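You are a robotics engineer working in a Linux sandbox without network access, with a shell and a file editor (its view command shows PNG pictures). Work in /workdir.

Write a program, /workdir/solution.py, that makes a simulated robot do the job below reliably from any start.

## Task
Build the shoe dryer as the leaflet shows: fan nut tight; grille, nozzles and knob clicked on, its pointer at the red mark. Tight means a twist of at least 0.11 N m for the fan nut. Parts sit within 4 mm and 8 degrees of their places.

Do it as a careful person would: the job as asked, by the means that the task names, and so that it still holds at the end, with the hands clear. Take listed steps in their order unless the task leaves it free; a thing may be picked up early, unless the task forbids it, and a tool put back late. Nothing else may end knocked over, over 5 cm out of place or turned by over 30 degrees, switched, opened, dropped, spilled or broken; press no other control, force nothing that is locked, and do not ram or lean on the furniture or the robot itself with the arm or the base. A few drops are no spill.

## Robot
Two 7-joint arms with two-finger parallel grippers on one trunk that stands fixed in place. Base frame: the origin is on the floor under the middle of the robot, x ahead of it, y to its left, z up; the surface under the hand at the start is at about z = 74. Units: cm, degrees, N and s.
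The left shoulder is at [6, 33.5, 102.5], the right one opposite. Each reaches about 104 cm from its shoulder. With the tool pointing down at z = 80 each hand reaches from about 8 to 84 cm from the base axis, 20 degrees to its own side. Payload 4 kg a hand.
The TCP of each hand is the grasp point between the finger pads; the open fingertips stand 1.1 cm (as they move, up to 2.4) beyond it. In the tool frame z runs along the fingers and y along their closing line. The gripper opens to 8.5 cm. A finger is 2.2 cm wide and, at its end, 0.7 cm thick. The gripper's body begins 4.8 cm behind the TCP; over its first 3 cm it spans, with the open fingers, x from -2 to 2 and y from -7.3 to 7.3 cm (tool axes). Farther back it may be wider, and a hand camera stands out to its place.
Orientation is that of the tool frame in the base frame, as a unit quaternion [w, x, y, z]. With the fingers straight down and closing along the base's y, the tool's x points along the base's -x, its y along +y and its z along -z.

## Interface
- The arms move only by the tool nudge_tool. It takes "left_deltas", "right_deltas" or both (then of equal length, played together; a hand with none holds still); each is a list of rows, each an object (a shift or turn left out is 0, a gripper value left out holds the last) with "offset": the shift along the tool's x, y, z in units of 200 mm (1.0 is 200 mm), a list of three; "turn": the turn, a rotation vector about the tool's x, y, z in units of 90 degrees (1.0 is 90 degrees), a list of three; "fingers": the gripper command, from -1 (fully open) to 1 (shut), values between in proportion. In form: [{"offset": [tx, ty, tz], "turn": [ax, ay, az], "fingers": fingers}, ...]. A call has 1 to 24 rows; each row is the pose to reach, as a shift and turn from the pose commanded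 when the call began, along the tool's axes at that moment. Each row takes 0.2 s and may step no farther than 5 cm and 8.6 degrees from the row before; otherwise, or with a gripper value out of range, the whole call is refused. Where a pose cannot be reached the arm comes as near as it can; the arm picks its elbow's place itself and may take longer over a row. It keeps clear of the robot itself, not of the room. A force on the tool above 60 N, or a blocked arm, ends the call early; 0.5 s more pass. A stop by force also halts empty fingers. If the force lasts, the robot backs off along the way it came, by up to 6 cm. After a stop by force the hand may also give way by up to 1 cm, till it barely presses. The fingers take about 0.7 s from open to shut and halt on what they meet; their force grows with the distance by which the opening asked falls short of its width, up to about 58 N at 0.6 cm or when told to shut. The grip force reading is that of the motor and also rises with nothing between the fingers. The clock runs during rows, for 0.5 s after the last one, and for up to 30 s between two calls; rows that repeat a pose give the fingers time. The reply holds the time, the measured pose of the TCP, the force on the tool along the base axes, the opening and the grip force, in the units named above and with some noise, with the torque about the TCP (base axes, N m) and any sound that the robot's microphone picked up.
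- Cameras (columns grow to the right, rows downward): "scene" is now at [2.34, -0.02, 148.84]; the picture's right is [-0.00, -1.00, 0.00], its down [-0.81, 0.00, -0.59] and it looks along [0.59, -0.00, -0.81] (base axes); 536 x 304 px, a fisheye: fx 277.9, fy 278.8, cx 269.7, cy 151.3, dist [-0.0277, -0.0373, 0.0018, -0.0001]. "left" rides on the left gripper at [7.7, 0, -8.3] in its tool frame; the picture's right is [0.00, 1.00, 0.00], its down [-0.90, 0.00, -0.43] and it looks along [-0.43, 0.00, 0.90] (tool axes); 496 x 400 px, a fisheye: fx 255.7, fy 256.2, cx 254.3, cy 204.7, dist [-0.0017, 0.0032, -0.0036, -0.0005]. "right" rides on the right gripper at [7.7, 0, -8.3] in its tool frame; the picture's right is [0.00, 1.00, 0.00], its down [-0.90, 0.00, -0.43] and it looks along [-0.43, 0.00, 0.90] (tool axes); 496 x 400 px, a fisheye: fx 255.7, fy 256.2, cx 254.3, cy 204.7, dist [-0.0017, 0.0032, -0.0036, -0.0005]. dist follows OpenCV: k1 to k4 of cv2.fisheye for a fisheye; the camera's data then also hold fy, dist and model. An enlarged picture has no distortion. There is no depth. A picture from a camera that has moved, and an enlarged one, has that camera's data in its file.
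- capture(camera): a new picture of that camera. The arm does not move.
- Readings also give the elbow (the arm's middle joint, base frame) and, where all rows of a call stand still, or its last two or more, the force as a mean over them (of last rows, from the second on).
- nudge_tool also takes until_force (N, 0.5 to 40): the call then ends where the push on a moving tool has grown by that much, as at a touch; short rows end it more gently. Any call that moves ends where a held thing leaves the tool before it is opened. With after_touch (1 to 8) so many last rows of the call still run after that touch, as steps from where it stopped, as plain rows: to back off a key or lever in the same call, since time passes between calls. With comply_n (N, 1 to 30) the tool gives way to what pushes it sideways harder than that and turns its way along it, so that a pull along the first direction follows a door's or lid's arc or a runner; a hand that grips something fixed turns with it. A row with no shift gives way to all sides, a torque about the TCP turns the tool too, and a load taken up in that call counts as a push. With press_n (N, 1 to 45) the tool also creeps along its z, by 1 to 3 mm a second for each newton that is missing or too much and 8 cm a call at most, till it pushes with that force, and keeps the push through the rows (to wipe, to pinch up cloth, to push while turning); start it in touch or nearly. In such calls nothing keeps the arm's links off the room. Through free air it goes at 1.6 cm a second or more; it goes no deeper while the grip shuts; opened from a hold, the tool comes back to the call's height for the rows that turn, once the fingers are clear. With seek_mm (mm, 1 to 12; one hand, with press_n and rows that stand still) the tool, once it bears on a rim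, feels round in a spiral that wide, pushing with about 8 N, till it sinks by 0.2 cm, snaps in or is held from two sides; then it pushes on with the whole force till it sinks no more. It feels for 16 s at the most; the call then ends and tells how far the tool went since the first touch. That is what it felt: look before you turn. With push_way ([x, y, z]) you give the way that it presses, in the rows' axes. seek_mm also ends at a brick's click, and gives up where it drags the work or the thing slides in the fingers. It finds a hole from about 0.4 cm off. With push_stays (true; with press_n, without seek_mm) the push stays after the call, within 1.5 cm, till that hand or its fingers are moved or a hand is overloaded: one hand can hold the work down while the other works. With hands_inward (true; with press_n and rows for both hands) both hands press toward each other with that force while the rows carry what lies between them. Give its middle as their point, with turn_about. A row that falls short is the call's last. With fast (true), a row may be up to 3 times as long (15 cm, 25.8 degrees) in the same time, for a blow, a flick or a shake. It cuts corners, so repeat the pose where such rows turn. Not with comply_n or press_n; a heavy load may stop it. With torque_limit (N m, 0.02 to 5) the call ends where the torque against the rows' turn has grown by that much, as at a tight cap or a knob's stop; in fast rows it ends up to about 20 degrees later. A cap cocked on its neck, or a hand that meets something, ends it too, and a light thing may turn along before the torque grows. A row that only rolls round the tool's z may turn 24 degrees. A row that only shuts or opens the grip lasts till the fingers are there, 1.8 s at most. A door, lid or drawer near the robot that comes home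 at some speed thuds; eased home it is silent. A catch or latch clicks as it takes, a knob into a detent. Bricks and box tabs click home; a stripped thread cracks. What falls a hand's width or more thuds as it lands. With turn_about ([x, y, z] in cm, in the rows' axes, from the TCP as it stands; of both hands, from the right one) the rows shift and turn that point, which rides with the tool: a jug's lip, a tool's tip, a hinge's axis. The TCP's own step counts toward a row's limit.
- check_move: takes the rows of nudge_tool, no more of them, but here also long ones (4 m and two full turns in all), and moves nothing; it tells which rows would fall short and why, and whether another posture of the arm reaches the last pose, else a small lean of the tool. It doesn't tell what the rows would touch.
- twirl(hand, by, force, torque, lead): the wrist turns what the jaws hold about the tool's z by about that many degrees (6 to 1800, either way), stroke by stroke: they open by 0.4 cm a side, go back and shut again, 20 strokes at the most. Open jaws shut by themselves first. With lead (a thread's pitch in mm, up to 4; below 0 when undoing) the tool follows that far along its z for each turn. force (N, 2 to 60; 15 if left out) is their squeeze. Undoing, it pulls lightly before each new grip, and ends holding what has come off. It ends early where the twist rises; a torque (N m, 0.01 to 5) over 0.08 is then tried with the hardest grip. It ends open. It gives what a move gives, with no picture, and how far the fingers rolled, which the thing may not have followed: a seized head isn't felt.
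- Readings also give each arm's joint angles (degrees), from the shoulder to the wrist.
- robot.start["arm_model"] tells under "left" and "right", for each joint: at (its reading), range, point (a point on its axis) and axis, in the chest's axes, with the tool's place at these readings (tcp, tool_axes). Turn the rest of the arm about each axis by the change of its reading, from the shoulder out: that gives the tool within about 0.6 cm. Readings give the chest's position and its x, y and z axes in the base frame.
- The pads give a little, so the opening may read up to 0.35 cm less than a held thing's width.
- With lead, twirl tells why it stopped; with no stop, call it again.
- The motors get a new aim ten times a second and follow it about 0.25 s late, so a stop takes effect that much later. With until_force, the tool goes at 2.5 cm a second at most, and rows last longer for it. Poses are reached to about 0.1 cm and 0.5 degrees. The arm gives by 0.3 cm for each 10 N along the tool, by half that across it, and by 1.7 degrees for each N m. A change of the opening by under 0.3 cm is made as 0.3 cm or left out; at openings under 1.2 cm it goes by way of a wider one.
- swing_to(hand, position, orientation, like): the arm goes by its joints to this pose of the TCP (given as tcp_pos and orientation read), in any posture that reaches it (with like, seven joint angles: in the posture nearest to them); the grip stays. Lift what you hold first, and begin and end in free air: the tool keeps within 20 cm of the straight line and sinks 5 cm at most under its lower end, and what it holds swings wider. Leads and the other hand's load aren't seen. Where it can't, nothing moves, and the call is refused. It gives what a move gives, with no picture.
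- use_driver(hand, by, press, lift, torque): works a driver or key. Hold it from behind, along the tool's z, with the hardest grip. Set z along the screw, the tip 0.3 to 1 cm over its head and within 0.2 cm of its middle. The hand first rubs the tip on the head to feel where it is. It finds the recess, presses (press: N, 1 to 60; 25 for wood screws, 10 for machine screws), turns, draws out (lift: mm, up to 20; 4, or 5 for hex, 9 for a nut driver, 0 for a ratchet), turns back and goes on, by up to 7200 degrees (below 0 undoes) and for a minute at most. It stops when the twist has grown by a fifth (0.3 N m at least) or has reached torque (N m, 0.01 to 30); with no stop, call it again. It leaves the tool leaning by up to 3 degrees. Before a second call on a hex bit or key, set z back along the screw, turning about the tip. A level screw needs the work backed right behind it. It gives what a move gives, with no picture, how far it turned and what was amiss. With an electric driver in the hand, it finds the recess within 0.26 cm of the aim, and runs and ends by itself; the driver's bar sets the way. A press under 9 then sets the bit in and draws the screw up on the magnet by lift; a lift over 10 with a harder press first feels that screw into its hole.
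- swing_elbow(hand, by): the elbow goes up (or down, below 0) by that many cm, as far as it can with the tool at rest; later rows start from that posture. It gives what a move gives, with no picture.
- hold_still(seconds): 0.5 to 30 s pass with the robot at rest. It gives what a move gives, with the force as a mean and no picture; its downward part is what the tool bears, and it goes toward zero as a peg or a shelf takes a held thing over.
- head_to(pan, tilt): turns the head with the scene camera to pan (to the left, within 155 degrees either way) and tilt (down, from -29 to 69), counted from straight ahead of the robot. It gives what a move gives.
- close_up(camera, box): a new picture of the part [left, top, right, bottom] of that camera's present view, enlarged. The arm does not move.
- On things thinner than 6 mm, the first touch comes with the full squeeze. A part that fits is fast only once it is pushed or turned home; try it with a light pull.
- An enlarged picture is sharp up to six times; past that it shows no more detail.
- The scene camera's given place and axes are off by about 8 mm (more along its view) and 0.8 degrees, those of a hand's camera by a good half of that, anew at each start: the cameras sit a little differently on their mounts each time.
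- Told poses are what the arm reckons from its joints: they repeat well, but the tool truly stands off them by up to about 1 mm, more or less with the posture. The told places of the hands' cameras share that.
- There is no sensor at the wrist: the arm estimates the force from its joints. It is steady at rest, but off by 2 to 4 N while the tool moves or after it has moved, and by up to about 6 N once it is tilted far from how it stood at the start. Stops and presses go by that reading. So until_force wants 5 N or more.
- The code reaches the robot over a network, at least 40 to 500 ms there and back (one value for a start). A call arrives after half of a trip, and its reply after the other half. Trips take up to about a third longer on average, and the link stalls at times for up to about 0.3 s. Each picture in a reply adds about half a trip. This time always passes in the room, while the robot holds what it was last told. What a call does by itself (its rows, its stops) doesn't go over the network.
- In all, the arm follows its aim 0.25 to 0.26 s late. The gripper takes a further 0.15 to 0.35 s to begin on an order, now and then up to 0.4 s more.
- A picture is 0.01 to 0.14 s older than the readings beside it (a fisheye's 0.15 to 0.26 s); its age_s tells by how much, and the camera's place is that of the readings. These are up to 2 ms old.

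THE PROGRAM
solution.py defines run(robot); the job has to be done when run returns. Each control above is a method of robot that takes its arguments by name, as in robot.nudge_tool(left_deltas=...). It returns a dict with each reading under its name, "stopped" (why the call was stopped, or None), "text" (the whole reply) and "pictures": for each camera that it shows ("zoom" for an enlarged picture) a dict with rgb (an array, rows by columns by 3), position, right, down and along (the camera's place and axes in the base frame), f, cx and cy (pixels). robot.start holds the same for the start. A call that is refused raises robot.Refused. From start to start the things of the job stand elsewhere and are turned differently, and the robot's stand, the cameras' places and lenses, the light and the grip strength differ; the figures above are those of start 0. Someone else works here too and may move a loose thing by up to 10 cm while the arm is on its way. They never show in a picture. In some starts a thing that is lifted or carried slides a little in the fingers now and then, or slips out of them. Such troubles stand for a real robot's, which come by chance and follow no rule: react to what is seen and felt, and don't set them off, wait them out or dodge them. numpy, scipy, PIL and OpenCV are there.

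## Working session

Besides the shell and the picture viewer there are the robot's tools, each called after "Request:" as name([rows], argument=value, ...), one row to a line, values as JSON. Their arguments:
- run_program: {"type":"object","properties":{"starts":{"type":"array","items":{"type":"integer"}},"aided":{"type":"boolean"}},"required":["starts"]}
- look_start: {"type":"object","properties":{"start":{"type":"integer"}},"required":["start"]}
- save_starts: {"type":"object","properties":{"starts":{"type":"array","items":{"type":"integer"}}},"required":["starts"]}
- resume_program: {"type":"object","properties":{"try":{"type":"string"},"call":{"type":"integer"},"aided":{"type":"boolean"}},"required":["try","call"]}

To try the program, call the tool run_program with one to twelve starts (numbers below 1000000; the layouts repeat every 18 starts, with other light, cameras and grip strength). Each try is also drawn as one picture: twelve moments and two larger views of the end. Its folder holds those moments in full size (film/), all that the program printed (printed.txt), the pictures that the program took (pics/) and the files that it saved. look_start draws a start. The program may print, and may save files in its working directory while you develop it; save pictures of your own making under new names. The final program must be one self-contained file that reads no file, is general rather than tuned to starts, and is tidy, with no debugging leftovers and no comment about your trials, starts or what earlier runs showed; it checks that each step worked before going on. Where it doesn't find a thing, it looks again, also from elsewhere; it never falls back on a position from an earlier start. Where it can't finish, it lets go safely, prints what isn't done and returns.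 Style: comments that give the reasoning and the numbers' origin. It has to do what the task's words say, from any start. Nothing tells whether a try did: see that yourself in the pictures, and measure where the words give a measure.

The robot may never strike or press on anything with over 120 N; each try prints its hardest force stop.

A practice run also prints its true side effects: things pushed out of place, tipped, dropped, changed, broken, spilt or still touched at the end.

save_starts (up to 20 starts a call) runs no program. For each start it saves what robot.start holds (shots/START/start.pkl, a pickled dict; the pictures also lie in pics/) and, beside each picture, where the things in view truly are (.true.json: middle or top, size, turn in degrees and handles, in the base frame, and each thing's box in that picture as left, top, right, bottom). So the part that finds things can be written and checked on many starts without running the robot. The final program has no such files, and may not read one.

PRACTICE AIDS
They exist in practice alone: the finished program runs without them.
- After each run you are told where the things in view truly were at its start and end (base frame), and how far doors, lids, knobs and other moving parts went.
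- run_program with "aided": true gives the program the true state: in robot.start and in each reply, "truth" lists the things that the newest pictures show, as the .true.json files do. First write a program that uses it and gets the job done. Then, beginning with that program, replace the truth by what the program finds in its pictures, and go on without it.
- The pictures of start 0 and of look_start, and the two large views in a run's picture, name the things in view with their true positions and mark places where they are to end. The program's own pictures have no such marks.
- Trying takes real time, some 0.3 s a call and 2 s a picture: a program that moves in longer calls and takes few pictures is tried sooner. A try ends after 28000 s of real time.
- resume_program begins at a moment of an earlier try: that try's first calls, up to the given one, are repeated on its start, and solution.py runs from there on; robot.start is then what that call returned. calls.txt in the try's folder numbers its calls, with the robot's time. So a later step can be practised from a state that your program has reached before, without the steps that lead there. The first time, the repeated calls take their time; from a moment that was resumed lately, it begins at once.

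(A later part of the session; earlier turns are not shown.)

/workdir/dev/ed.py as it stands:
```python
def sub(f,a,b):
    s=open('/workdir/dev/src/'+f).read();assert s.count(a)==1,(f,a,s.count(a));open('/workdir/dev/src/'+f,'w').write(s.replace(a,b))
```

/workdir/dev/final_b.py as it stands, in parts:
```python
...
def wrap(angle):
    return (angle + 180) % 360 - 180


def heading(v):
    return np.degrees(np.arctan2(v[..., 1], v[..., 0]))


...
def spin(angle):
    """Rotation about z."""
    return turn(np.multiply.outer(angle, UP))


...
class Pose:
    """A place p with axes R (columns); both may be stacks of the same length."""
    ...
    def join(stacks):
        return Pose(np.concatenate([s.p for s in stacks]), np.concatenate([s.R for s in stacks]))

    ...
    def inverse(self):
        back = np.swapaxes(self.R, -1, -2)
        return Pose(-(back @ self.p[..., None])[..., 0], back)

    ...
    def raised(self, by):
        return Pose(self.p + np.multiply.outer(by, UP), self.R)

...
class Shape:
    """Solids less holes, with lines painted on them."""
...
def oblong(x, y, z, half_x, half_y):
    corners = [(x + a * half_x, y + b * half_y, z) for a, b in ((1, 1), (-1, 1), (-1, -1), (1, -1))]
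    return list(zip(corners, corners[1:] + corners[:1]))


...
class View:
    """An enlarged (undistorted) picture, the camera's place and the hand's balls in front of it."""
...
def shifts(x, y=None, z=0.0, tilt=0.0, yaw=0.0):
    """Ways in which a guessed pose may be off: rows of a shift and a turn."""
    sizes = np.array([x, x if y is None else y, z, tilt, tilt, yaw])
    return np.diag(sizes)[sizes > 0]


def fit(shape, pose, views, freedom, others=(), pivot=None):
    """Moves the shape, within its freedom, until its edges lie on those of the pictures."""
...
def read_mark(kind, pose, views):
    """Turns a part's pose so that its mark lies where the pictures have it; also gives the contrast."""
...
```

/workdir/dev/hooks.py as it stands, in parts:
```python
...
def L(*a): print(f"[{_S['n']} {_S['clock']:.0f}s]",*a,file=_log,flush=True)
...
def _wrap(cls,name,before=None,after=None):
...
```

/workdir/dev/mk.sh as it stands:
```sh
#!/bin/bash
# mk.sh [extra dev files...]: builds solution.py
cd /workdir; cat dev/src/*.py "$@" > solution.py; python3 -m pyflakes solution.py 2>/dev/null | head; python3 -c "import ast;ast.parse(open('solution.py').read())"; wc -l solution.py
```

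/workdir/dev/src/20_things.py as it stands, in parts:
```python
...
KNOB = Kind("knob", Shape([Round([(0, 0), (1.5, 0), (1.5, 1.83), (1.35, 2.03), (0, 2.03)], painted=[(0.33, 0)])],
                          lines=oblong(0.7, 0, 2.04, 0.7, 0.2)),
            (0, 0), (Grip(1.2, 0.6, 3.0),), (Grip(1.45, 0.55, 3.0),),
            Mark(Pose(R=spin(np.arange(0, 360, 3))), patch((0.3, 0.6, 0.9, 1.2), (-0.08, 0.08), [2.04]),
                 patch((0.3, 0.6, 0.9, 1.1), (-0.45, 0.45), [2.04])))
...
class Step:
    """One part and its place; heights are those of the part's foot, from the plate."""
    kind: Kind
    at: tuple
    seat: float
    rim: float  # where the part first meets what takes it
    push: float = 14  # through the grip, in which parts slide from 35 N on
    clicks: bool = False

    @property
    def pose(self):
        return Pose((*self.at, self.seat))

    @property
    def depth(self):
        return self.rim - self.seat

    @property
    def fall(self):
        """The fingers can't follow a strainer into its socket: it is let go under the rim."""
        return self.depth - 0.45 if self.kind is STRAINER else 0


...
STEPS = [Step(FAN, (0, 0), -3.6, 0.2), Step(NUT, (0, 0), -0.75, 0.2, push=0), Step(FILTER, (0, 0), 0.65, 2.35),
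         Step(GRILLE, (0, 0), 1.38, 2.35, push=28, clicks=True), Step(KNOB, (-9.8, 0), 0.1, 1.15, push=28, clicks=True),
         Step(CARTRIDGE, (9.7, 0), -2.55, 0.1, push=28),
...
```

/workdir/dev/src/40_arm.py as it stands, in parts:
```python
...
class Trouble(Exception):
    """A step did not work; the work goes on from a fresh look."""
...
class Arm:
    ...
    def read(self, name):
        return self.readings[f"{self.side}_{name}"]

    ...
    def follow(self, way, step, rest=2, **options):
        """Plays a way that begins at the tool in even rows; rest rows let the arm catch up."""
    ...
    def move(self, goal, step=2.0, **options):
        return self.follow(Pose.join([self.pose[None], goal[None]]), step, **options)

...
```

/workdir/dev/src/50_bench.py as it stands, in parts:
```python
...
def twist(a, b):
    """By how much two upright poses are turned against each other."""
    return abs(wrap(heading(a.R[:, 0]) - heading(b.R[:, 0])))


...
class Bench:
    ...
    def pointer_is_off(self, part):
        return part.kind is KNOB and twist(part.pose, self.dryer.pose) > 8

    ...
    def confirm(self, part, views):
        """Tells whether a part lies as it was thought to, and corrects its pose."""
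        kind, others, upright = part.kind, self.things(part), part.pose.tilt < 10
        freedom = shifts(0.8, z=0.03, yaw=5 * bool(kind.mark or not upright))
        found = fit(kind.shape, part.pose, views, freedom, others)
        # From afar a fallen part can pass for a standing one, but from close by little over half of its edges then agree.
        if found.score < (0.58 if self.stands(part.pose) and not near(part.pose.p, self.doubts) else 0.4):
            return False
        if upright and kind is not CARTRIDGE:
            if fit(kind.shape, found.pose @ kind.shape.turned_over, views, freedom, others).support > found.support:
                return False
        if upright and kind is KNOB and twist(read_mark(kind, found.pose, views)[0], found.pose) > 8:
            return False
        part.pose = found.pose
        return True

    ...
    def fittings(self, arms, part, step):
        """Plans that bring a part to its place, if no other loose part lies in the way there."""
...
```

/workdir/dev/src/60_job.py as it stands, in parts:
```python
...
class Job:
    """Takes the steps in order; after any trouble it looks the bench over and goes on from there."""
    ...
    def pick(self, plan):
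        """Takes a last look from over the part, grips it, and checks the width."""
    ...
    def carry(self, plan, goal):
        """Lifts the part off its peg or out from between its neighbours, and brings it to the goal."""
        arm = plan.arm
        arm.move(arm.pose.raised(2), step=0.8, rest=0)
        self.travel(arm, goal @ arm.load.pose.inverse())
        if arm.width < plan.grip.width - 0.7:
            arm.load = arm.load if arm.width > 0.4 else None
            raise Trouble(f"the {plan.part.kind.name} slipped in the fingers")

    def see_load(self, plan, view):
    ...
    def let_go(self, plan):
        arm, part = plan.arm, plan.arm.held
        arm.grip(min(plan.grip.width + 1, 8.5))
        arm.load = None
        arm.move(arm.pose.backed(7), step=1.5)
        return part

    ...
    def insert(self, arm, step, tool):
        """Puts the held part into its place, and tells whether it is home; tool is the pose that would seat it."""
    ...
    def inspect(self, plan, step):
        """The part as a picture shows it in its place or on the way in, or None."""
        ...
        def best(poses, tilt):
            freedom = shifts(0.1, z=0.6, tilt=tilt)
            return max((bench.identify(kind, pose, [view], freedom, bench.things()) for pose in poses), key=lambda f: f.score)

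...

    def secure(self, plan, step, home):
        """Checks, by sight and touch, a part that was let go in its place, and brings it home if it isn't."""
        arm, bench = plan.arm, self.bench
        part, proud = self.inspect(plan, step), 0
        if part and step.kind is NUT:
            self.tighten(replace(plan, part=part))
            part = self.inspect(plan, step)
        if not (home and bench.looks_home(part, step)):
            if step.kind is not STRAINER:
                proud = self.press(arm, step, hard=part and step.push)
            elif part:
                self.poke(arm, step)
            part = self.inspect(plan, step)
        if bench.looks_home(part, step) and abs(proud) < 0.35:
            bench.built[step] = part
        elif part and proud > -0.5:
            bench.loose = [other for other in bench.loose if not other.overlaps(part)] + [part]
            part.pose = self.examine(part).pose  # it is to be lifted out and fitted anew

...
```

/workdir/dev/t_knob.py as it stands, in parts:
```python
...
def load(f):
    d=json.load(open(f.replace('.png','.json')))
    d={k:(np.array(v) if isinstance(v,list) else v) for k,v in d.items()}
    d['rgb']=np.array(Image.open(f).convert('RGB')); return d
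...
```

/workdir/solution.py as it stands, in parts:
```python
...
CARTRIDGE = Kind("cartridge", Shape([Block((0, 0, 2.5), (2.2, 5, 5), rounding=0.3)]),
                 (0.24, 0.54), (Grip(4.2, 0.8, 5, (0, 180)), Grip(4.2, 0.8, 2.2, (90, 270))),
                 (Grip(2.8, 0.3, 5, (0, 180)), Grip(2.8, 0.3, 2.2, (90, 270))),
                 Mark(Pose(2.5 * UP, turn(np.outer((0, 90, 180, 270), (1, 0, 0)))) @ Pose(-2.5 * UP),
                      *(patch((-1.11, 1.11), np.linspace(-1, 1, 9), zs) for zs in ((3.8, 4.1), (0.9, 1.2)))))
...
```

Request:
resume_program(try="030_start2016", call=185, aided=true)

```text
start 2016: the program ran to its end; ended at 563 s after 21 calls; force stops 0; side effects: none; picture: runs/033_start2016/film.png
truly, at the start (base frame, cm): fan wheel middle [65.2, -33.7, 76.3], turned -180.0 degrees; dust filter middle [54.5, -31.0, 75.9], turned -90.0 degrees; scent cartridge middle [41.8, -28.1, 77.4], turned 73.0 degrees; lint strainer middle [47.5, 14.0, 75.6], turned -90.0 degrees; long air pipe middle [67.5, 35.0, 81.9], turned -90.0 degrees; lint strainer middle [47.5, 21.0, 75.6], turned -90.0 degrees; long air pipe middle [67.5, 21.0, 81.9], turned -90.0 degrees; lint strainer middle [47.5, 28.0, 75.6], turned -90.0 degrees; short air pipe middle [67.5, 14.0, 79.4], turned -90.0 degrees; lint strainer middle [47.5, 35.0, 75.6], turned -90.0 degrees; short air pipe middle [67.5, 28.0, 79.4], turned -90.0 degrees; fan nut middle [37.8, -40.0, 75.5], turned -140.0 degrees; fan grille middle [64.5, -46.7, 76.7], turned -111.0 degrees; timer knob middle [46.8, -44.6, 75.9], turned 7.0 degrees; blue shoe nozzle middle [57.0, 14.0, 78.0], turned -90.0 degrees; blue shoe nozzle middle [57.0, 29.0, 78.0], turned -90.0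 degrees
truly, at the end (base frame, cm): dust filter middle [59.1, -7.0, 82.1], turned -60.0 degrees; scent cartridge middle [41.8, -28.1, 77.4], turned 73.0 degrees; lint strainer middle [47.5, 14.0, 75.6], turned -90.0 degrees; long air pipe middle [67.5, 35.0, 81.9], turned -90.0 degrees; lint strainer middle [47.5, 21.0, 75.6], turned -90.0 degrees; long air pipe middle [67.5, 21.0, 81.9], turned -90.0 degrees; lint strainer middle [47.5, 28.0, 75.6], turned -90.0 degrees; short air pipe middle [67.5, 14.0, 79.4], turned -90.0 degrees; lint strainer middle [47.5, 35.0, 75.6], turned -90.0 degrees; short air pipe middle [67.5, 28.0, 79.4], turned -90.0 degrees; fan grille middle [59.1, -6.9, 83.6], turned -66.0 degrees; timer knob middle [49.3, -6.9, 81.5], turned -90.0 degrees; blue shoe nozzle middle [57.0, 14.0, 78.0], turned -90.0 degrees; blue shoe nozzle middle [57.0, 29.0, 78.0], turned -90.0 degrees; orange shoe nozzle middle [57.0, 36.5, 78.0], turned -90.0 degrees; orange shoe nozzle middle [57.0, 21.5, 78.0], turned -90.0 degrees
down Mz 0.04 j7 -55.7 [] [49.3, -6.9, 81.5] -75.0 0
shut Mz 0.04 j7 -55.7 [] [49.3, -6.9, 81.5] -75.0 0
turn0 Mz 0.01 j7 -57.8 [] [49.3, -6.9, 81.5] -78.0 0
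turn1 Mz -0.06 j7 -60.0 [] [49.3, -6.9, 81.5] -81.0 0
turn2 Mz 0.1 j7 -62.8 [] [49.3, -6.9, 81.5] -84.0 0
turn3 Mz 0.14 j7 -65.2 [] [49.3, -6.9, 81.5] -87.0 0
turn4 Mz -0.08 j7 -67.5 [] [49.3, -6.9, 81.5] -90.0 0
open Mz -0.1 j7 -67.7 [] [49.3, -6.9, 81.5] -90.0 0
up Mz -0.11 j7 -68.9 [] [49.3, -6.9, 81.5] -90.0 0
wait Mz -0.11 j7 -68.9 [] [49.3, -6.9, 81.5] -90.0 0
```

```bash
cd /workdir; cp dev/final_b.py solution.py; cat dev/poke.py
```

```text
def _run(robot):
    readings=dict(robot.start);readings.update(robot.hold_still(seconds=.5));readings.update(robot.capture(camera='right'))
    arm=Arm(robot,'right',readings);c=np.array([62.56,-22.79,80.4+1.45])
    R=arm.pose.R
    def look(tag):
        arm.move(Pose(c+8*UP,R));r=arm.call('capture',camera='right')
        T=[(t['centre'],t['tilt']) for t in r['truth'] if t['name']=='lint strainer' and t['centre'][0]>60];print(tag,T,arm.width)
        return T and T[0][0][2]<79
    look('before')
    for opening,force in((0.6,15),(0.6,28),(0,15),(0,28)):
        arm.grip(opening)
        home=Pose(c+tip_reach(opening)*UP,R)
        arm.move(home.raised(1));r=arm.feel(home.raised(-1.8));out=[]
        for k in range(10):
            arm.nudge([{'offset':list(-.2*arm.pose.R[2]/20)}]*2);out.append((round(home.p[2]-arm.pose.p[2],2),arm.read('contact_force')[2]))
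            if out[-1][1]>force or out[-1][0]>2: break
        print(opening,force,str(out).replace('np.float64',''))
        if look('after'): break
```

```bash
cd /workdir; cat > /tmp/e7.py <<'EOF'
import sys
sys.path.insert(0,'dev')
from ed import sub
sub('50_bench.py', '''    """By how much two upright poses are turned against each other."""
    return abs(wrap(heading(a.R[:, 0]) - heading(b.R[:, 0])))
''', '''    """By how much upright pose a is turned from b."""
    return wrap(heading(a.R[:, 0]) - heading(b.R[:, 0]))
''')
sub('50_bench.py', 'and twist(part.pose, self.dryer.pose) > 8', 'and abs(twist(part.pose, self.dryer.pose)) > 8')
sub('50_bench.py', 'and twist(read_mark(kind, found.pose, views)[0], found.pose) > 8', 'and abs(twist(read_mark(kind, found.pose, views)[0], found.pose)) > 8')
sub('20_things.py', 'push: float = 14  # through the grip, in which parts slide from 35 N on', 'push: float = 14  # through the grip, in which parts slide from 35 N on, and the knob tips from 27 N on')
sub('20_things.py', 'Step(KNOB, (-9.8, 0), 0.1, 1.15, push=28, clicks=True)', 'Step(KNOB, (-9.8, 0), 0.1, 1.15, push=20, clicks=True)')
sub('60_job.py', '''        arm.move(arm.pose.raised(2), step=0.8, rest=0)
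''', '''        arm.move(arm.pose.raised(2), step=0.8, rest=0)
        if arm.read("contact_force")[2] < -11:  # no part weighs 2 N, but one end of the dryer weighs 17
            arm.move(plan.part.pose @ plan.grasp, step=0.4)
            self.let_go(plan)
            raise Trouble(f"the {plan.part.kind.name} is stuck fast")
''')
sub('60_job.py', '''    def secure(self, plan, step, home):
''', '''    def set_pointer(self, knob, step):
        """The knob turns freely on its shaft; this brings its pointer within 3 of the 8 degrees allowed."""
        bench = self.bench
        for _ in range(3):
            seat = bench.seat(step)
            knob.pose = seat @ Pose(R=spin(twist(knob.pose, seat)))
            plan = abs(twist(knob.pose, seat)) > 3 and bench.best(bench.fittings(self.arms, knob, step))
            if not plan:
                break
            self.pick(plan)
            arm, shaft = plan.arm, Pose(knob.pose.p)
            turns = Pose(R=spin(np.linspace(0, twist(seat, knob.pose), 25)))
            arm.follow(shaft @ turns @ shaft.inverse() @ arm.pose, 1, torque_limit=0.6)
            turned = self.let_go(plan)
            knob = self.inspect(plan, step) or turned
        return knob

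    def secure(self, plan, step, home):
''')
sub('60_job.py', '''            bench.built[step] = part
''', '''            bench.built[step] = self.set_pointer(part, step) if step.kind is KNOB else part
''')
EOF
python3 /tmp/e7.py; sed -n 60,90p dev/hooks.py | cut -c1-170; python3 - <<'EOF'
import pickle,glob,numpy as np
F=[]
for f in sorted(glob.glob('/workdir/runs/02[15]*/rec.pkl')):
    st,rec=pickle.load(open(f,'rb'))
    for i in range(len(rec)-1):
        n,k,q=rec[i]
        if n!='nudge_tool' or not isinstance(q,dict): continue
        s='left' if 'left_deltas' in k else 'right'
        if k[s+'_deltas'][0].get('fingers')==1 and q[s+'_grip_width']>1 and rec[i+1][0]=='nudge_tool' and isinstance(rec[i+1][2],dict):
            r=rec[i+1][2]
            if 1.5<r[s+'_tcp_pos'][2]-q[s+'_tcp_pos'][2]<2.5: F.append(r[s+'_contact_force'][2])
print(len(F),np.percentile(F,[0,1,5,50,95,100]))
EOF
```

```text
_wrap(Arm,'swing',lambda a,g:L(' swing',a.side,a.read('joint angles')))
_wrap(Job,'try_place',lambda j,s:L(' try_place'))
_wrap(Job,'set_down',lambda j,p,g:L(' set_down at',_r(g.p,1),f'tilt {g.tilt:.0f}'))
_wrap(Job,'examine',lambda j,p:L(' examine',p.kind.name,_r(p.middle,1),f'tilt {p.pose.tilt:.0f}'),lambda r,j,p:L(' examined',_r(Thing(p.shape,r.pose).middle,1),f'score {r
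_wrap(Job,'follow_up',None,lambda r,j,*a:_sv(j.bench))
_sv=(lambda b:L('survey: missing',[k.name for k in b.missing()],'dryer',_r(b.dryer.pose.p),_r(heading(b.dryer.pose.R[:,0])),'odd',[(p.kind.name,_r(p.middle,1),round(float
_run=run
def run(robot):
    t=_time.time()
    try: _run(_Rec(robot))
    except Exception:
        L(traceback.format_exc());print(traceback.format_exc()[-400:])
    L('end real',round(_time.time()-t))
    st=dict(robot.start);st['pictures']={c:{x:y for x,y in p.items() if x!='rgb'} for c,p in st['pictures'].items()}
    pickle.dump((st,_S['rec']),open('rec.pkl','wb'))
_wrap(Job,'poke',lambda j,a,s:L('  poke'))
274 [-6.9   -5.154 -3.335 -0.8    1.47   3.1  ]
```

```bash
cd /workdir; python3 - <<'EOF'
import sys
sys.path.insert(0,'dev')
from ed import sub
sub('60_job.py','[2] < -11:  # no part weighs 2 N, but one end of the dryer weighs 17','[2] < -12:  # a part weighs next to nothing, one end of the dryer 17 N')
EOF
cat > dev/knobbias.py <<'EOF'

_aim=Job.aim
def _biased(j,plan,step):
    t=_aim(j,plan,step)
    if step.kind is KNOB:
        b=(10,-25,50,-6)[int(abs(j.robot.start['left_tcp_pos'][0])*100)%4];c=Pose(j.bench.seat(step).p);L('bias',b);print('bias',b)
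        t=c@Pose(R=spin(b))@c.inverse()@t
    return t
Job.aim=_biased
_wrap(Job,'set_pointer',lambda j,k,s:L('set_pointer',twist(k.pose,j.bench.dryer.pose)),lambda r,j,k,s:(L('pointer',twist(r.pose,j.bench.dryer.pose)),print('pointer',round(float(twist(r.pose,j.bench.dryer.pose)),1))))
_adv=Job.advance
def _stop(j,s):
    if s.kind is CARTRIDGE: raise RuntimeError('enough')
    return _adv(j,s)
Job.advance=_stop
EOF
dev/mk.sh dev/hooks.py dev/knobbias.py; sed -i 's/print(traceback.format_exc()\[-400:\])/print(traceback.format_exc()[-30:])/' solution.py
```

```text
1879 solution.py
```

Request:
run_program(starts=[2016,2003,1016,1025], aided=true)

```text
start 2016: the program ran to its end; ended at 526 s after 182 calls; force stops 0; side effects: none; picture: runs/034_start2016/film.png
truly, at the start (base frame, cm): fan wheel middle [65.2, -33.7, 76.3], turned -180.0 degrees; dust filter middle [54.5, -31.0, 75.9], turned -90.0 degrees; scent cartridge middle [41.8, -28.1, 77.4], turned 73.0 degrees; lint strainer middle [47.5, 14.0, 75.6], turned -90.0 degrees; long air pipe middle [67.5, 35.0, 81.9], turned -90.0 degrees; lint strainer middle [47.5, 21.0, 75.6], turned -90.0 degrees; long air pipe middle [67.5, 21.0, 81.9], turned -90.0 degrees; lint strainer middle [47.5, 28.0, 75.6], turned -90.0 degrees; short air pipe middle [67.5, 14.0, 79.4], turned -90.0 degrees; lint strainer middle [47.5, 35.0, 75.6], turned -90.0 degrees; short air pipe middle [67.5, 28.0, 79.4], turned -90.0 degrees; fan nut middle [37.8, -40.0, 75.5], turned -140.0 degrees; fan grille middle [64.5, -46.7, 76.7], turned -111.0 degrees; timer knob middle [46.8, -44.6, 75.9], turned 7.0 degrees; blue shoe nozzle middle [57.0, 14.0, 78.0], turned -90.0 degrees; blue shoe nozzle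 middle [57.0, 29.0, 78.0], turned -90.0 degrees
truly, at the end (base frame, cm): fan wheel middle [59.1, -7.0, 78.2], turned -150.0 degrees; dust filter middle [59.2, -6.9, 82.1], turned -62.0 degrees; scent cartridge middle [41.8, -28.1, 77.4], turned 73.0 degrees; lint strainer middle [47.5, 14.0, 75.6], turned -90.0 degrees; long air pipe middle [67.5, 35.0, 81.9], turned -90.0 degrees; lint strainer middle [47.5, 21.0, 75.6], turned -90.0 degrees; long air pipe middle [67.5, 21.0, 81.9], turned -90.0 degrees; lint strainer middle [47.5, 28.0, 75.6], turned -90.0 degrees; short air pipe middle [67.5, 14.0, 79.4], turned -90.0 degrees; lint strainer middle [47.5, 35.0, 75.6], turned -90.0 degrees; short air pipe middle [67.5, 28.0, 79.4], turned -90.0 degrees; fan nut middle [59.1, -7.0, 80.3], turned -89.0 degrees; fan grille middle [59.1, -7.0, 83.6], turned -66.0 degrees; timer knob middle [49.3, -7.0, 81.5], turned -94.0 degrees; blue shoe nozzle middle [57.0, 14.0, 78.0], turned -90.0 degrees; blue shoe nozzle middle [57.0, 29.0, 78.0], turned -90.0 degrees
bias -6
pointer -2.0
^^^^^^^^
RuntimeError: enough

start 2003: the program ran to its end; ended at 532 s after 201 calls; force stops 0; side effects: none; picture: runs/034_start2003/film.png
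truly, at the start (base frame, cm): fan wheel middle [56.5, -20.5, 76.3], turned -90.0 degrees; dust filter middle [43.0, -20.4, 75.9], turned -180.0 degrees; scent cartridge middle [32.1, -17.5, 77.4], turned 36.0 degrees; lint strainer middle [31.4, 46.1, 75.6], turned 157.0 degrees; long air pipe middle [60.2, 46.6, 81.9], turned -51.0 degrees; lint strainer middle [37.5, 31.0, 75.6], turned -90.0 degrees; long air pipe middle [57.5, 31.0, 81.9], turned -90.0 degrees; lint strainer middle [37.5, 38.0, 75.6], turned -90.0 degrees; short air pipe middle [57.5, 24.0, 79.4], turned -90.0 degrees; lint strainer middle [37.5, 45.0, 75.6], turned -90.0 degrees; short air pipe middle [57.5, 38.0, 79.4], turned -90.0 degrees; fan nut middle [46.5, -29.3, 75.5], turned 164.0 degrees; fan grille middle [55.5, -34.5, 76.7], turned -90.0 degrees; timer knob middle [38.5, -38.1, 75.9], turned -25.0 degrees; blue shoe nozzle middle [47.0, 24.0, 78.0], turned -90.0 degrees; blue shoe nozzle middle [47.0, 39.0, 78.0], turned -90.0 degrees
truly, at the end (base frame, cm): fan wheel middle [49.0, 3.0, 78.2], turned -65.0 degrees; dust filter middle [49.1, 3.1, 82.1], turned -163.0 degrees; scent cartridge middle [32.1, -17.5, 77.4], turned 36.0 degrees; lint strainer middle [31.4, 46.1, 75.6], turned 157.0 degrees; long air pipe middle [60.2, 46.6, 81.9], turned -51.0 degrees; lint strainer middle [37.5, 31.0, 75.6], turned -90.0 degrees; long air pipe middle [57.5, 31.0, 81.9], turned -90.0 degrees; lint strainer middle [37.5, 38.0, 75.6], turned -90.0 degrees; short air pipe middle [57.5, 24.0, 79.4], turned -90.0 degrees; lint strainer middle [37.5, 45.0, 75.6], turned -90.0 degrees; short air pipe middle [57.5, 38.0, 79.4], turned -90.0 degrees; fan nut middle [49.1, 3.1, 80.3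], turned -144.0 degrees; fan grille middle [49.1, 3.1, 83.6], turned -60.0 degrees; timer knob middle [39.3, 3.1, 81.5], turned -88.0 degrees; blue shoe nozzle middle [47.0, 24.0, 78.0], turned -90.0 degrees; blue shoe nozzle middle [47.0, 39.0, 78.0], turned -90.0 degrees
bias -6
pointer 0.1
^^^^^^^^
RuntimeError: enough

start 1016: the program ran to its end; ended at 587 s after 210 calls; force stops 0; side effects: none; picture: runs/034_start1016/film.png
truly, at the start (base frame, cm): fan wheel middle [61.5, -30.5, 76.3], turned -90.0 degrees; dust filter middle [34.8, -42.7, 75.9], turned 50.0 degrees; scent cartridge middle [46.1, -36.7, 77.4], turned 54.0 degrees; lint strainer middle [42.5, 14.0, 75.6], turned -90.0 degrees; long air pipe middle [65.9, 35.2, 81.9], turned 43.0 degrees; lint strainer middle [42.5, 21.0, 75.6], turned -90.0 degrees; long air pipe middle [62.5, 21.0, 81.9], turned -90.0 degrees; lint strainer middle [42.5, 28.0, 75.6], turned -90.0 degrees; short air pipe middle [62.5, 14.0, 79.4], turned -90.0 degrees; lint strainer middle [42.5, 35.0, 75.6], turned -90.0 degrees; short air pipe middle [62.5, 28.0, 79.4], turned -90.0 degrees; fan nut middle [50.9, -30.1, 75.5], turned 170.0 degrees; fan grille middle [60.5, -44.5, 76.7], turned -90.0 degrees; timer knob middle [49.5, -45.7, 75.9], turned -83.0 degrees; blue shoe nozzle middle [52.0, 14.0, 78.0], turned -90.0 degrees; blue shoe nozzle middle [52.0, 29.0, 78.0], turned -90.0 degrees
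truly, at the end (base frame, cm): fan wheel middle [54.1, -7.0, 78.2], turned -79.0 degrees; dust filter middle [54.1, -6.9, 82.1], turned 93.0 degrees; scent cartridge middle [46.1, -36.7, 77.4], turned 54.0 degrees; lint strainer middle [42.5, 14.0, 75.6], turned -90.0 degrees; long air pipe middle [65.9, 35.2, 81.9], turned 43.0 degrees; lint strainer middle [42.5, 21.0, 75.6], turned -90.0 degrees; long air pipe middle [62.5, 21.0, 81.9], turned -90.0 degrees; lint strainer middle [42.5, 28.0, 75.6], turned -90.0 degrees; short air pipe middle [62.5, 14.0, 79.4], turned -90.0 degrees; lint strainer middle [42.5, 35.0, 75.6], turned -90.0 degrees; short air pipe middle [62.5, 28.0, 79.4], turned -90.0 degrees; fan nut middle [54.1, -6.9, 80.3], turned -166.0 degrees; fan grille middle [54.1, -6.9, 83.6], turned -45.0 degrees; timer knob middle [44.3, -6.9, 81.5], turned -88.0 degrees; blue shoe nozzle middle [52.0, 14.0, 78.0], turned -90.0 degrees; blue shoe nozzle middle [52.0, 29.0, 78.0], turned -90.0 degrees
bias -6
pointer 3.4
^^^^^^^^
RuntimeError: enough

start 1025: the program ran to its end; ended at 549 s after 214 calls; force stops 0; side effects: none; picture: runs/034_start1025/film.png
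truly, at the start (base frame, cm): fan wheel middle [61.5, -20.5, 76.3], turned -90.0 degrees; dust filter middle [49.5, -21.0, 75.9], turned -90.0 degrees; scent cartridge middle [44.1, -33.6, 77.4], turned -64.0 degrees; lint strainer middle [42.5, 24.0, 75.6], turned -90.0 degrees; long air pipe middle [62.5, 45.0, 81.9], turned -90.0 degrees; lint strainer middle [42.5, 31.0, 75.6], turned -90.0 degrees; long air pipe middle [62.5, 31.0, 81.9], turned -90.0 degrees; lint strainer middle [42.5, 38.0, 75.6], turned -90.0 degrees; short air pipe middle [62.5, 24.0, 79.4], turned -90.0 degrees; lint strainer middle [42.5, 45.0, 75.6], turned -90.0 degrees; short air pipe middle [62.5, 38.0, 79.4], turned -90.0 degrees; fan nut middle [40.1, -27.4, 75.5], turned 104.0 degrees; fan grille middle [62.7, -36.5, 76.7], turned 85.0 degrees; timer knob middle [52.1, -38.6, 75.9], turned -159.0 degrees; blue shoe nozzle middle [52.0, 24.0, 78.0], turned -90.0 degrees; blue shoe nozzle middle [52.0, 39.0, 78.0], turned -90.0 degrees
truly, at the end (base frame, cm): fan wheel middle [54.1, 3.0, 78.2], turned -81.0 degrees; dust filter middle [54.2, 3.1, 82.1], turned -61.0 degrees; scent cartridge middle [44.1, -33.6, 77.4], turned -64.0 degrees; lint strainer middle [42.5, 24.0, 75.6], turned -90.0 degrees; long air pipe middle [62.5, 45.0, 81.9], turned -90.0 degrees; lint strainer middle [42.5, 31.0, 75.6], turned -90.0 degrees; long air pipe middle [62.5, 31.0, 81.9], turned -90.0 degrees; lint strainer middle [42.5, 38.0, 75.6], turned -90.0 degrees; short air pipe middle [62.5, 24.0, 79.4], turned -90.0 degrees; lint strainer middle [42.5, 45.0, 75.6], turned -90.0 degrees; short air pipe middle [62.5, 38.0, 79.4], turned -90.0 degrees; fan nut middle [54.1, 3.1, 80.3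], turned 171.0 degrees; fan grille middle [54.1, 3.1, 83.6], turned 115.0 degrees; timer knob middle [44.3, 3.1, 81.5], turned -57.0 degrees; blue shoe nozzle middle [52.0, 24.0, 78.0], turned -90.0 degrees; blue shoe nozzle middle [52.0, 39.0, 78.0], turned -90.0 degrees
bias 50
pointer 31.3
^^^^^^^^
RuntimeError: enough
```

```bash
cd /workdir; for d in runs/034_start*; do echo $d; sed -n '/step 4 knob/,$p' $d/log.txt | grep -E "bias|leaned|pressed|inspect|pointer|TROUBLE|gripped|torque|heard" | sed 's/^\[[^]]*\] *//' | cut -c1-90 | tr '\n' '|'; echo; done; dev/mk.sh
```

```text
runs/034_start1016
gripped 2.99|bias -6|leaned gap 0.09 click False lastF [-4.5, -2.7, 20.3]|inspect proud 0.09|nudge_tool {} z 84.96 F [-6.8, -6.2, 40.6] heard: snap|leaned gap 0.02 click True lastF [-6.8, -6.2, 40.6]|pressed proud 0.00|inspect proud -0.04|set_pointer -6.29547714888372|gripped 2.96|inspect proud -0.06|gripped 2.96|inspect proud -0.04|gripped 2.96|inspect proud -0.04|pointer 3.43549471474779|
runs/034_start1025
gripped 2.93|bias 50|leaned gap 0.09 click False lastF [-5.0, -6.2, 22.6]|inspect proud 0.11|nudge_tool {} z 84.85 F [-5.4, -4.6, 26.1] heard: snap|leaned gap -0.03 click True lastF [-5.4, -4.6, 26.1]|pressed proud 0.00|inspect proud 0.05|set_pointer 47.41539199038607|gripped 2.93|nudge_tool {'torque_limit': 0.6} z 83.41 F [0.7, -0.2, -2.1] stopped in row 2 (left hand):|inspect proud 0.05|gripped 2.93|nudge_tool {'torque_limit': 0.6} z 83.47 F [2.4, 0.6, -1.8] stopped in row 3 (left hand): |inspect proud 0.03|gripped 2.93|nudge_tool {'torque_limit': 0.6} z 83.5 F [0.5, 1.0, -1.8] stopped in row 3 (left hand): t|inspect proud 0.04|pointer 31.267225604289337|
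runs/034_start2003
gripped 2.97|bias -6|leaned gap 0.77 click False lastF [-6.0, -3.9, 22.1]|inspect proud 0.10|nudge_tool {} z 84.87 F [-6.1, -5.0, 22.4] heard: snap|leaned gap -0.06 click True lastF [-6.1, -5.0, 22.4]|pressed proud 0.00|inspect proud -0.04|set_pointer -9.746820426018076|gripped 2.97|nudge_tool {'torque_limit': 0.6} z 83.48 F [0.3, 2.2, 1.6] stopped in row 3 (left hand): t|inspect proud -0.03|gripped 2.97|inspect proud -0.04|pointer 0.13347759324034314|
runs/034_start2016
gripped 2.96|bias -6|leaned gap 0.76 click False lastF [-4.7, -0.8, 20.6]|inspect proud 0.14|nudge_tool {} z 84.85 F [-4.7, -1.2, 20.1] heard: snap|leaned gap -0.07 click True lastF [-4.7, -1.2, 20.1]|pressed proud 0.00|inspect proud 0.01|set_pointer -2.031739954384335|pointer -2.0317399543833687|
1789 solution.py
```

```bash
cd /workdir; for s in 1016 2003; do sed -n '/set_pointer/,$p' runs/034_start$s/log.txt | grep -E "plan|fit pick|fit ident|pointer" | sed 's/^\[[^]]*\] *//' | awk '/plan/||/pointer/{print substr($0,1,60)} /fit pick/{print "  pick", $(NF-1), $NF, substr($0,index($0,"moved"),50)} /fit ident/{last=$NF; printf "  id %s(%s)", $NF, $5}'; done; python3 - <<'EOF'
import pickle,sys
sys.path.insert(0,'/workdir')
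st,rec=pickle.load(open('/workdir/runs/034_start1016/rec.pkl','rb'))
for n,k,q in rec:
    if 'torque_limit' in k:
        s='left' if 'left_deltas' in k else 'right'
        print([round(r['turn'][2]*90,1) for r in k[s+'_deltas']],q['stopped'])
EOF
```

```text
set_pointer -6.29547714888372
plan right tilt 0 merit 0.2 from [44.3, -7.1, 80.6] ptilt 0 
  pick dyaw -2 moved [0.07, -0.03, -0.01] [0.0, 0.0, -0.1] err[0.
  pick dyaw 178 moved [0.06, 0.02, -0.03] [-0.0, -0.0, 0.2] err[0.
  id -1(0.81)  id 2(0.81)  id -1(0.82)  id 2(0.81)plan right tilt 0 merit 0.2 from [44.3, -7.1, 80.6] ptilt 0 
  pick dyaw 2 moved [0.04, -0.0, -0.01] [0.0, 0.0, -0.2] err[0.0
  pick dyaw -178 moved [0.06, 0.01, -0.03] [-0.0, 0.0, 0.2] err[0.0
  id 1(0.81)  id -2(0.81)  id 1(0.81)  id -2(0.81)plan right tilt 0 merit 0.2 from [44.3, -7.1, 80.6] ptilt 0 
  pick dyaw -2 moved [0.04, -0.02, -0.01] [0.0, 0.0, -0.2] err[0.
  pick dyaw 178 moved [0.05, 0.02, -0.03] [-0.0, -0.0, 0.2] err[0.
  id -2(0.82)  id 2(0.82)  id -2(0.82)  id 2(0.82)pointer 3.43549471474779
set_pointer -9.746820426018076
plan left tilt 0 merit 0.2 from [39.2, 3.0, 80.5] ptilt 0 to
  pick dyaw -3 moved [0.17, -0.01, -0.0] [0.0, 0.0, -1.2] err[0.0
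  pick dyaw 177 moved [0.06, -0.03, -0.03] [0.0, -0.0, 0.2] err[0.
  id 5(0.82)  id -2(0.83)  id 5(0.82)  id -2(0.83)plan right tilt 0 merit 0.2 from [39.2, 3.0, 80.5] ptilt 0 t
  pick dyaw -2 moved [0.01, -0.07, -0.0] [0.0, 0.0, 0.1] err[-0.1
  pick dyaw 179 moved [0.06, 0.03, -0.03] [0.0, -0.0, 0.2] err[-0.
  id -2(0.82)  id -2(0.82)  id -2(0.82)  id -2(0.82)pointer 0.13347759324034314
[np.float64(-6.4), np.float64(-6.4), np.float64(-6.4)] None
[np.float64(3.0), np.float64(3.0), np.float64(3.0)] None
[np.float64(-3.6), np.float64(-3.6), np.float64(-3.6)] None
```

```bash
cd /workdir; cat > dev/t_knob2.py <<'EOF'
from t_knob import *
R='/workdir/runs/030_start2016/pics/'
cases=[('183',(46.8,-44.6,74.9),97),('205',(49.3,-7,80.6),15),('216',(49.3,-7,80.5),15)]
for x0,x1,hw in ((0,1.4,0.2),(0,1.4,0.18),(0,1.4,0.16),(0,1.4,0.14),(0.1,1.4,0.16),(0,1.35,0.16),(0.05,1.35,0.16),(0.1,1.35,0.16),(-0.05,1.35,0.16)):
    shape=Shape(KNOB.shape.solids,lines=oblong((x0+x1)/2,0,2.04,(x1-x0)/2,hw)); out=[]
    for n,p,yaw in cases:
        v=View(load(R+n+'_zoom.png'),Pose(),(0,0),np.empty((0,4)))
        f=fit(shape,Pose(p,spin(yaw)),[v],shifts(0.5,z=0.3,yaw=3))
        fs=[fit(shape,f.pose@Pose(R=spin(d)),[v],shifts(0.1,yaw=3)) for d in (-4,0,4)]
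        out.append(f"{fs[1].score:.3f} "+'/'.join(f"{heading(g.pose.R[:,0]):.1f}" for g in fs))
    print(x0,x1,hw,' | '.join(out))
EOF
cd dev; python3 t_knob2.py
```

```text
0 1.4 0.2 0.835 94.0/94.9/99.4 | 0.823 12.2/13.1/13.9 | 0.832 12.0/13.0/14.2
0 1.4 0.18 0.870 96.3/97.0/97.7 | 0.841 13.6/14.5/15.5 | 0.858 13.9/15.2/16.1
0 1.4 0.16 0.890 96.6/97.0/97.4 | 0.872 14.9/15.4/15.8 | 0.882 14.9/15.4/15.9
0 1.4 0.14 0.872 96.3/97.0/97.7 | 0.862 14.7/15.3/16.0 | 0.871 14.7/15.4/16.1
0.1 1.4 0.16 0.887 96.6/97.0/97.4 | 0.869 14.9/15.4/15.8 | 0.879 14.9/15.4/15.9
0 1.35 0.16 0.898 96.6/97.0/97.4 | 0.882 14.9/15.4/15.8 | 0.891 14.9/15.4/15.9
0.05 1.35 0.16 0.904 96.6/97.0/97.4 | 0.889 14.9/15.3/15.8 | 0.898 14.9/15.4/15.9
0.1 1.35 0.16 0.895 96.6/97.0/97.4 | 0.878 14.9/15.4/15.8 | 0.889 14.9/15.4/15.9
-0.05 1.35 0.16 0.888 96.6/97.0/97.4 | 0.872 14.9/15.3/15.8 | 0.881 14.9/15.4/15.9
```

```bash
cd /workdir; python3 - <<'EOF'
import sys
sys.path.insert(0,'dev')
from ed import sub
sub('20_things.py','lines=oblong(0.7, 0, 2.04, 0.7, 0.2))','lines=oblong(0.7, 0, 2.04, 0.65, 0.16))')
sub('60_job.py','@ arm.pose, 1, torque_limit=0.6)','@ arm.pose, 1)')
s=open('dev/knobbias.py').read()
s=s[:s.index('_adv=Job.advance')].replace('(10,-25,50,-6)','(10,-25,50,-15)')
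open('dev/knobbias.py','w').write(s)
EOF
dev/mk.sh dev/hooks.py dev/knobbias.py
```

```text
1874 solution.py
```

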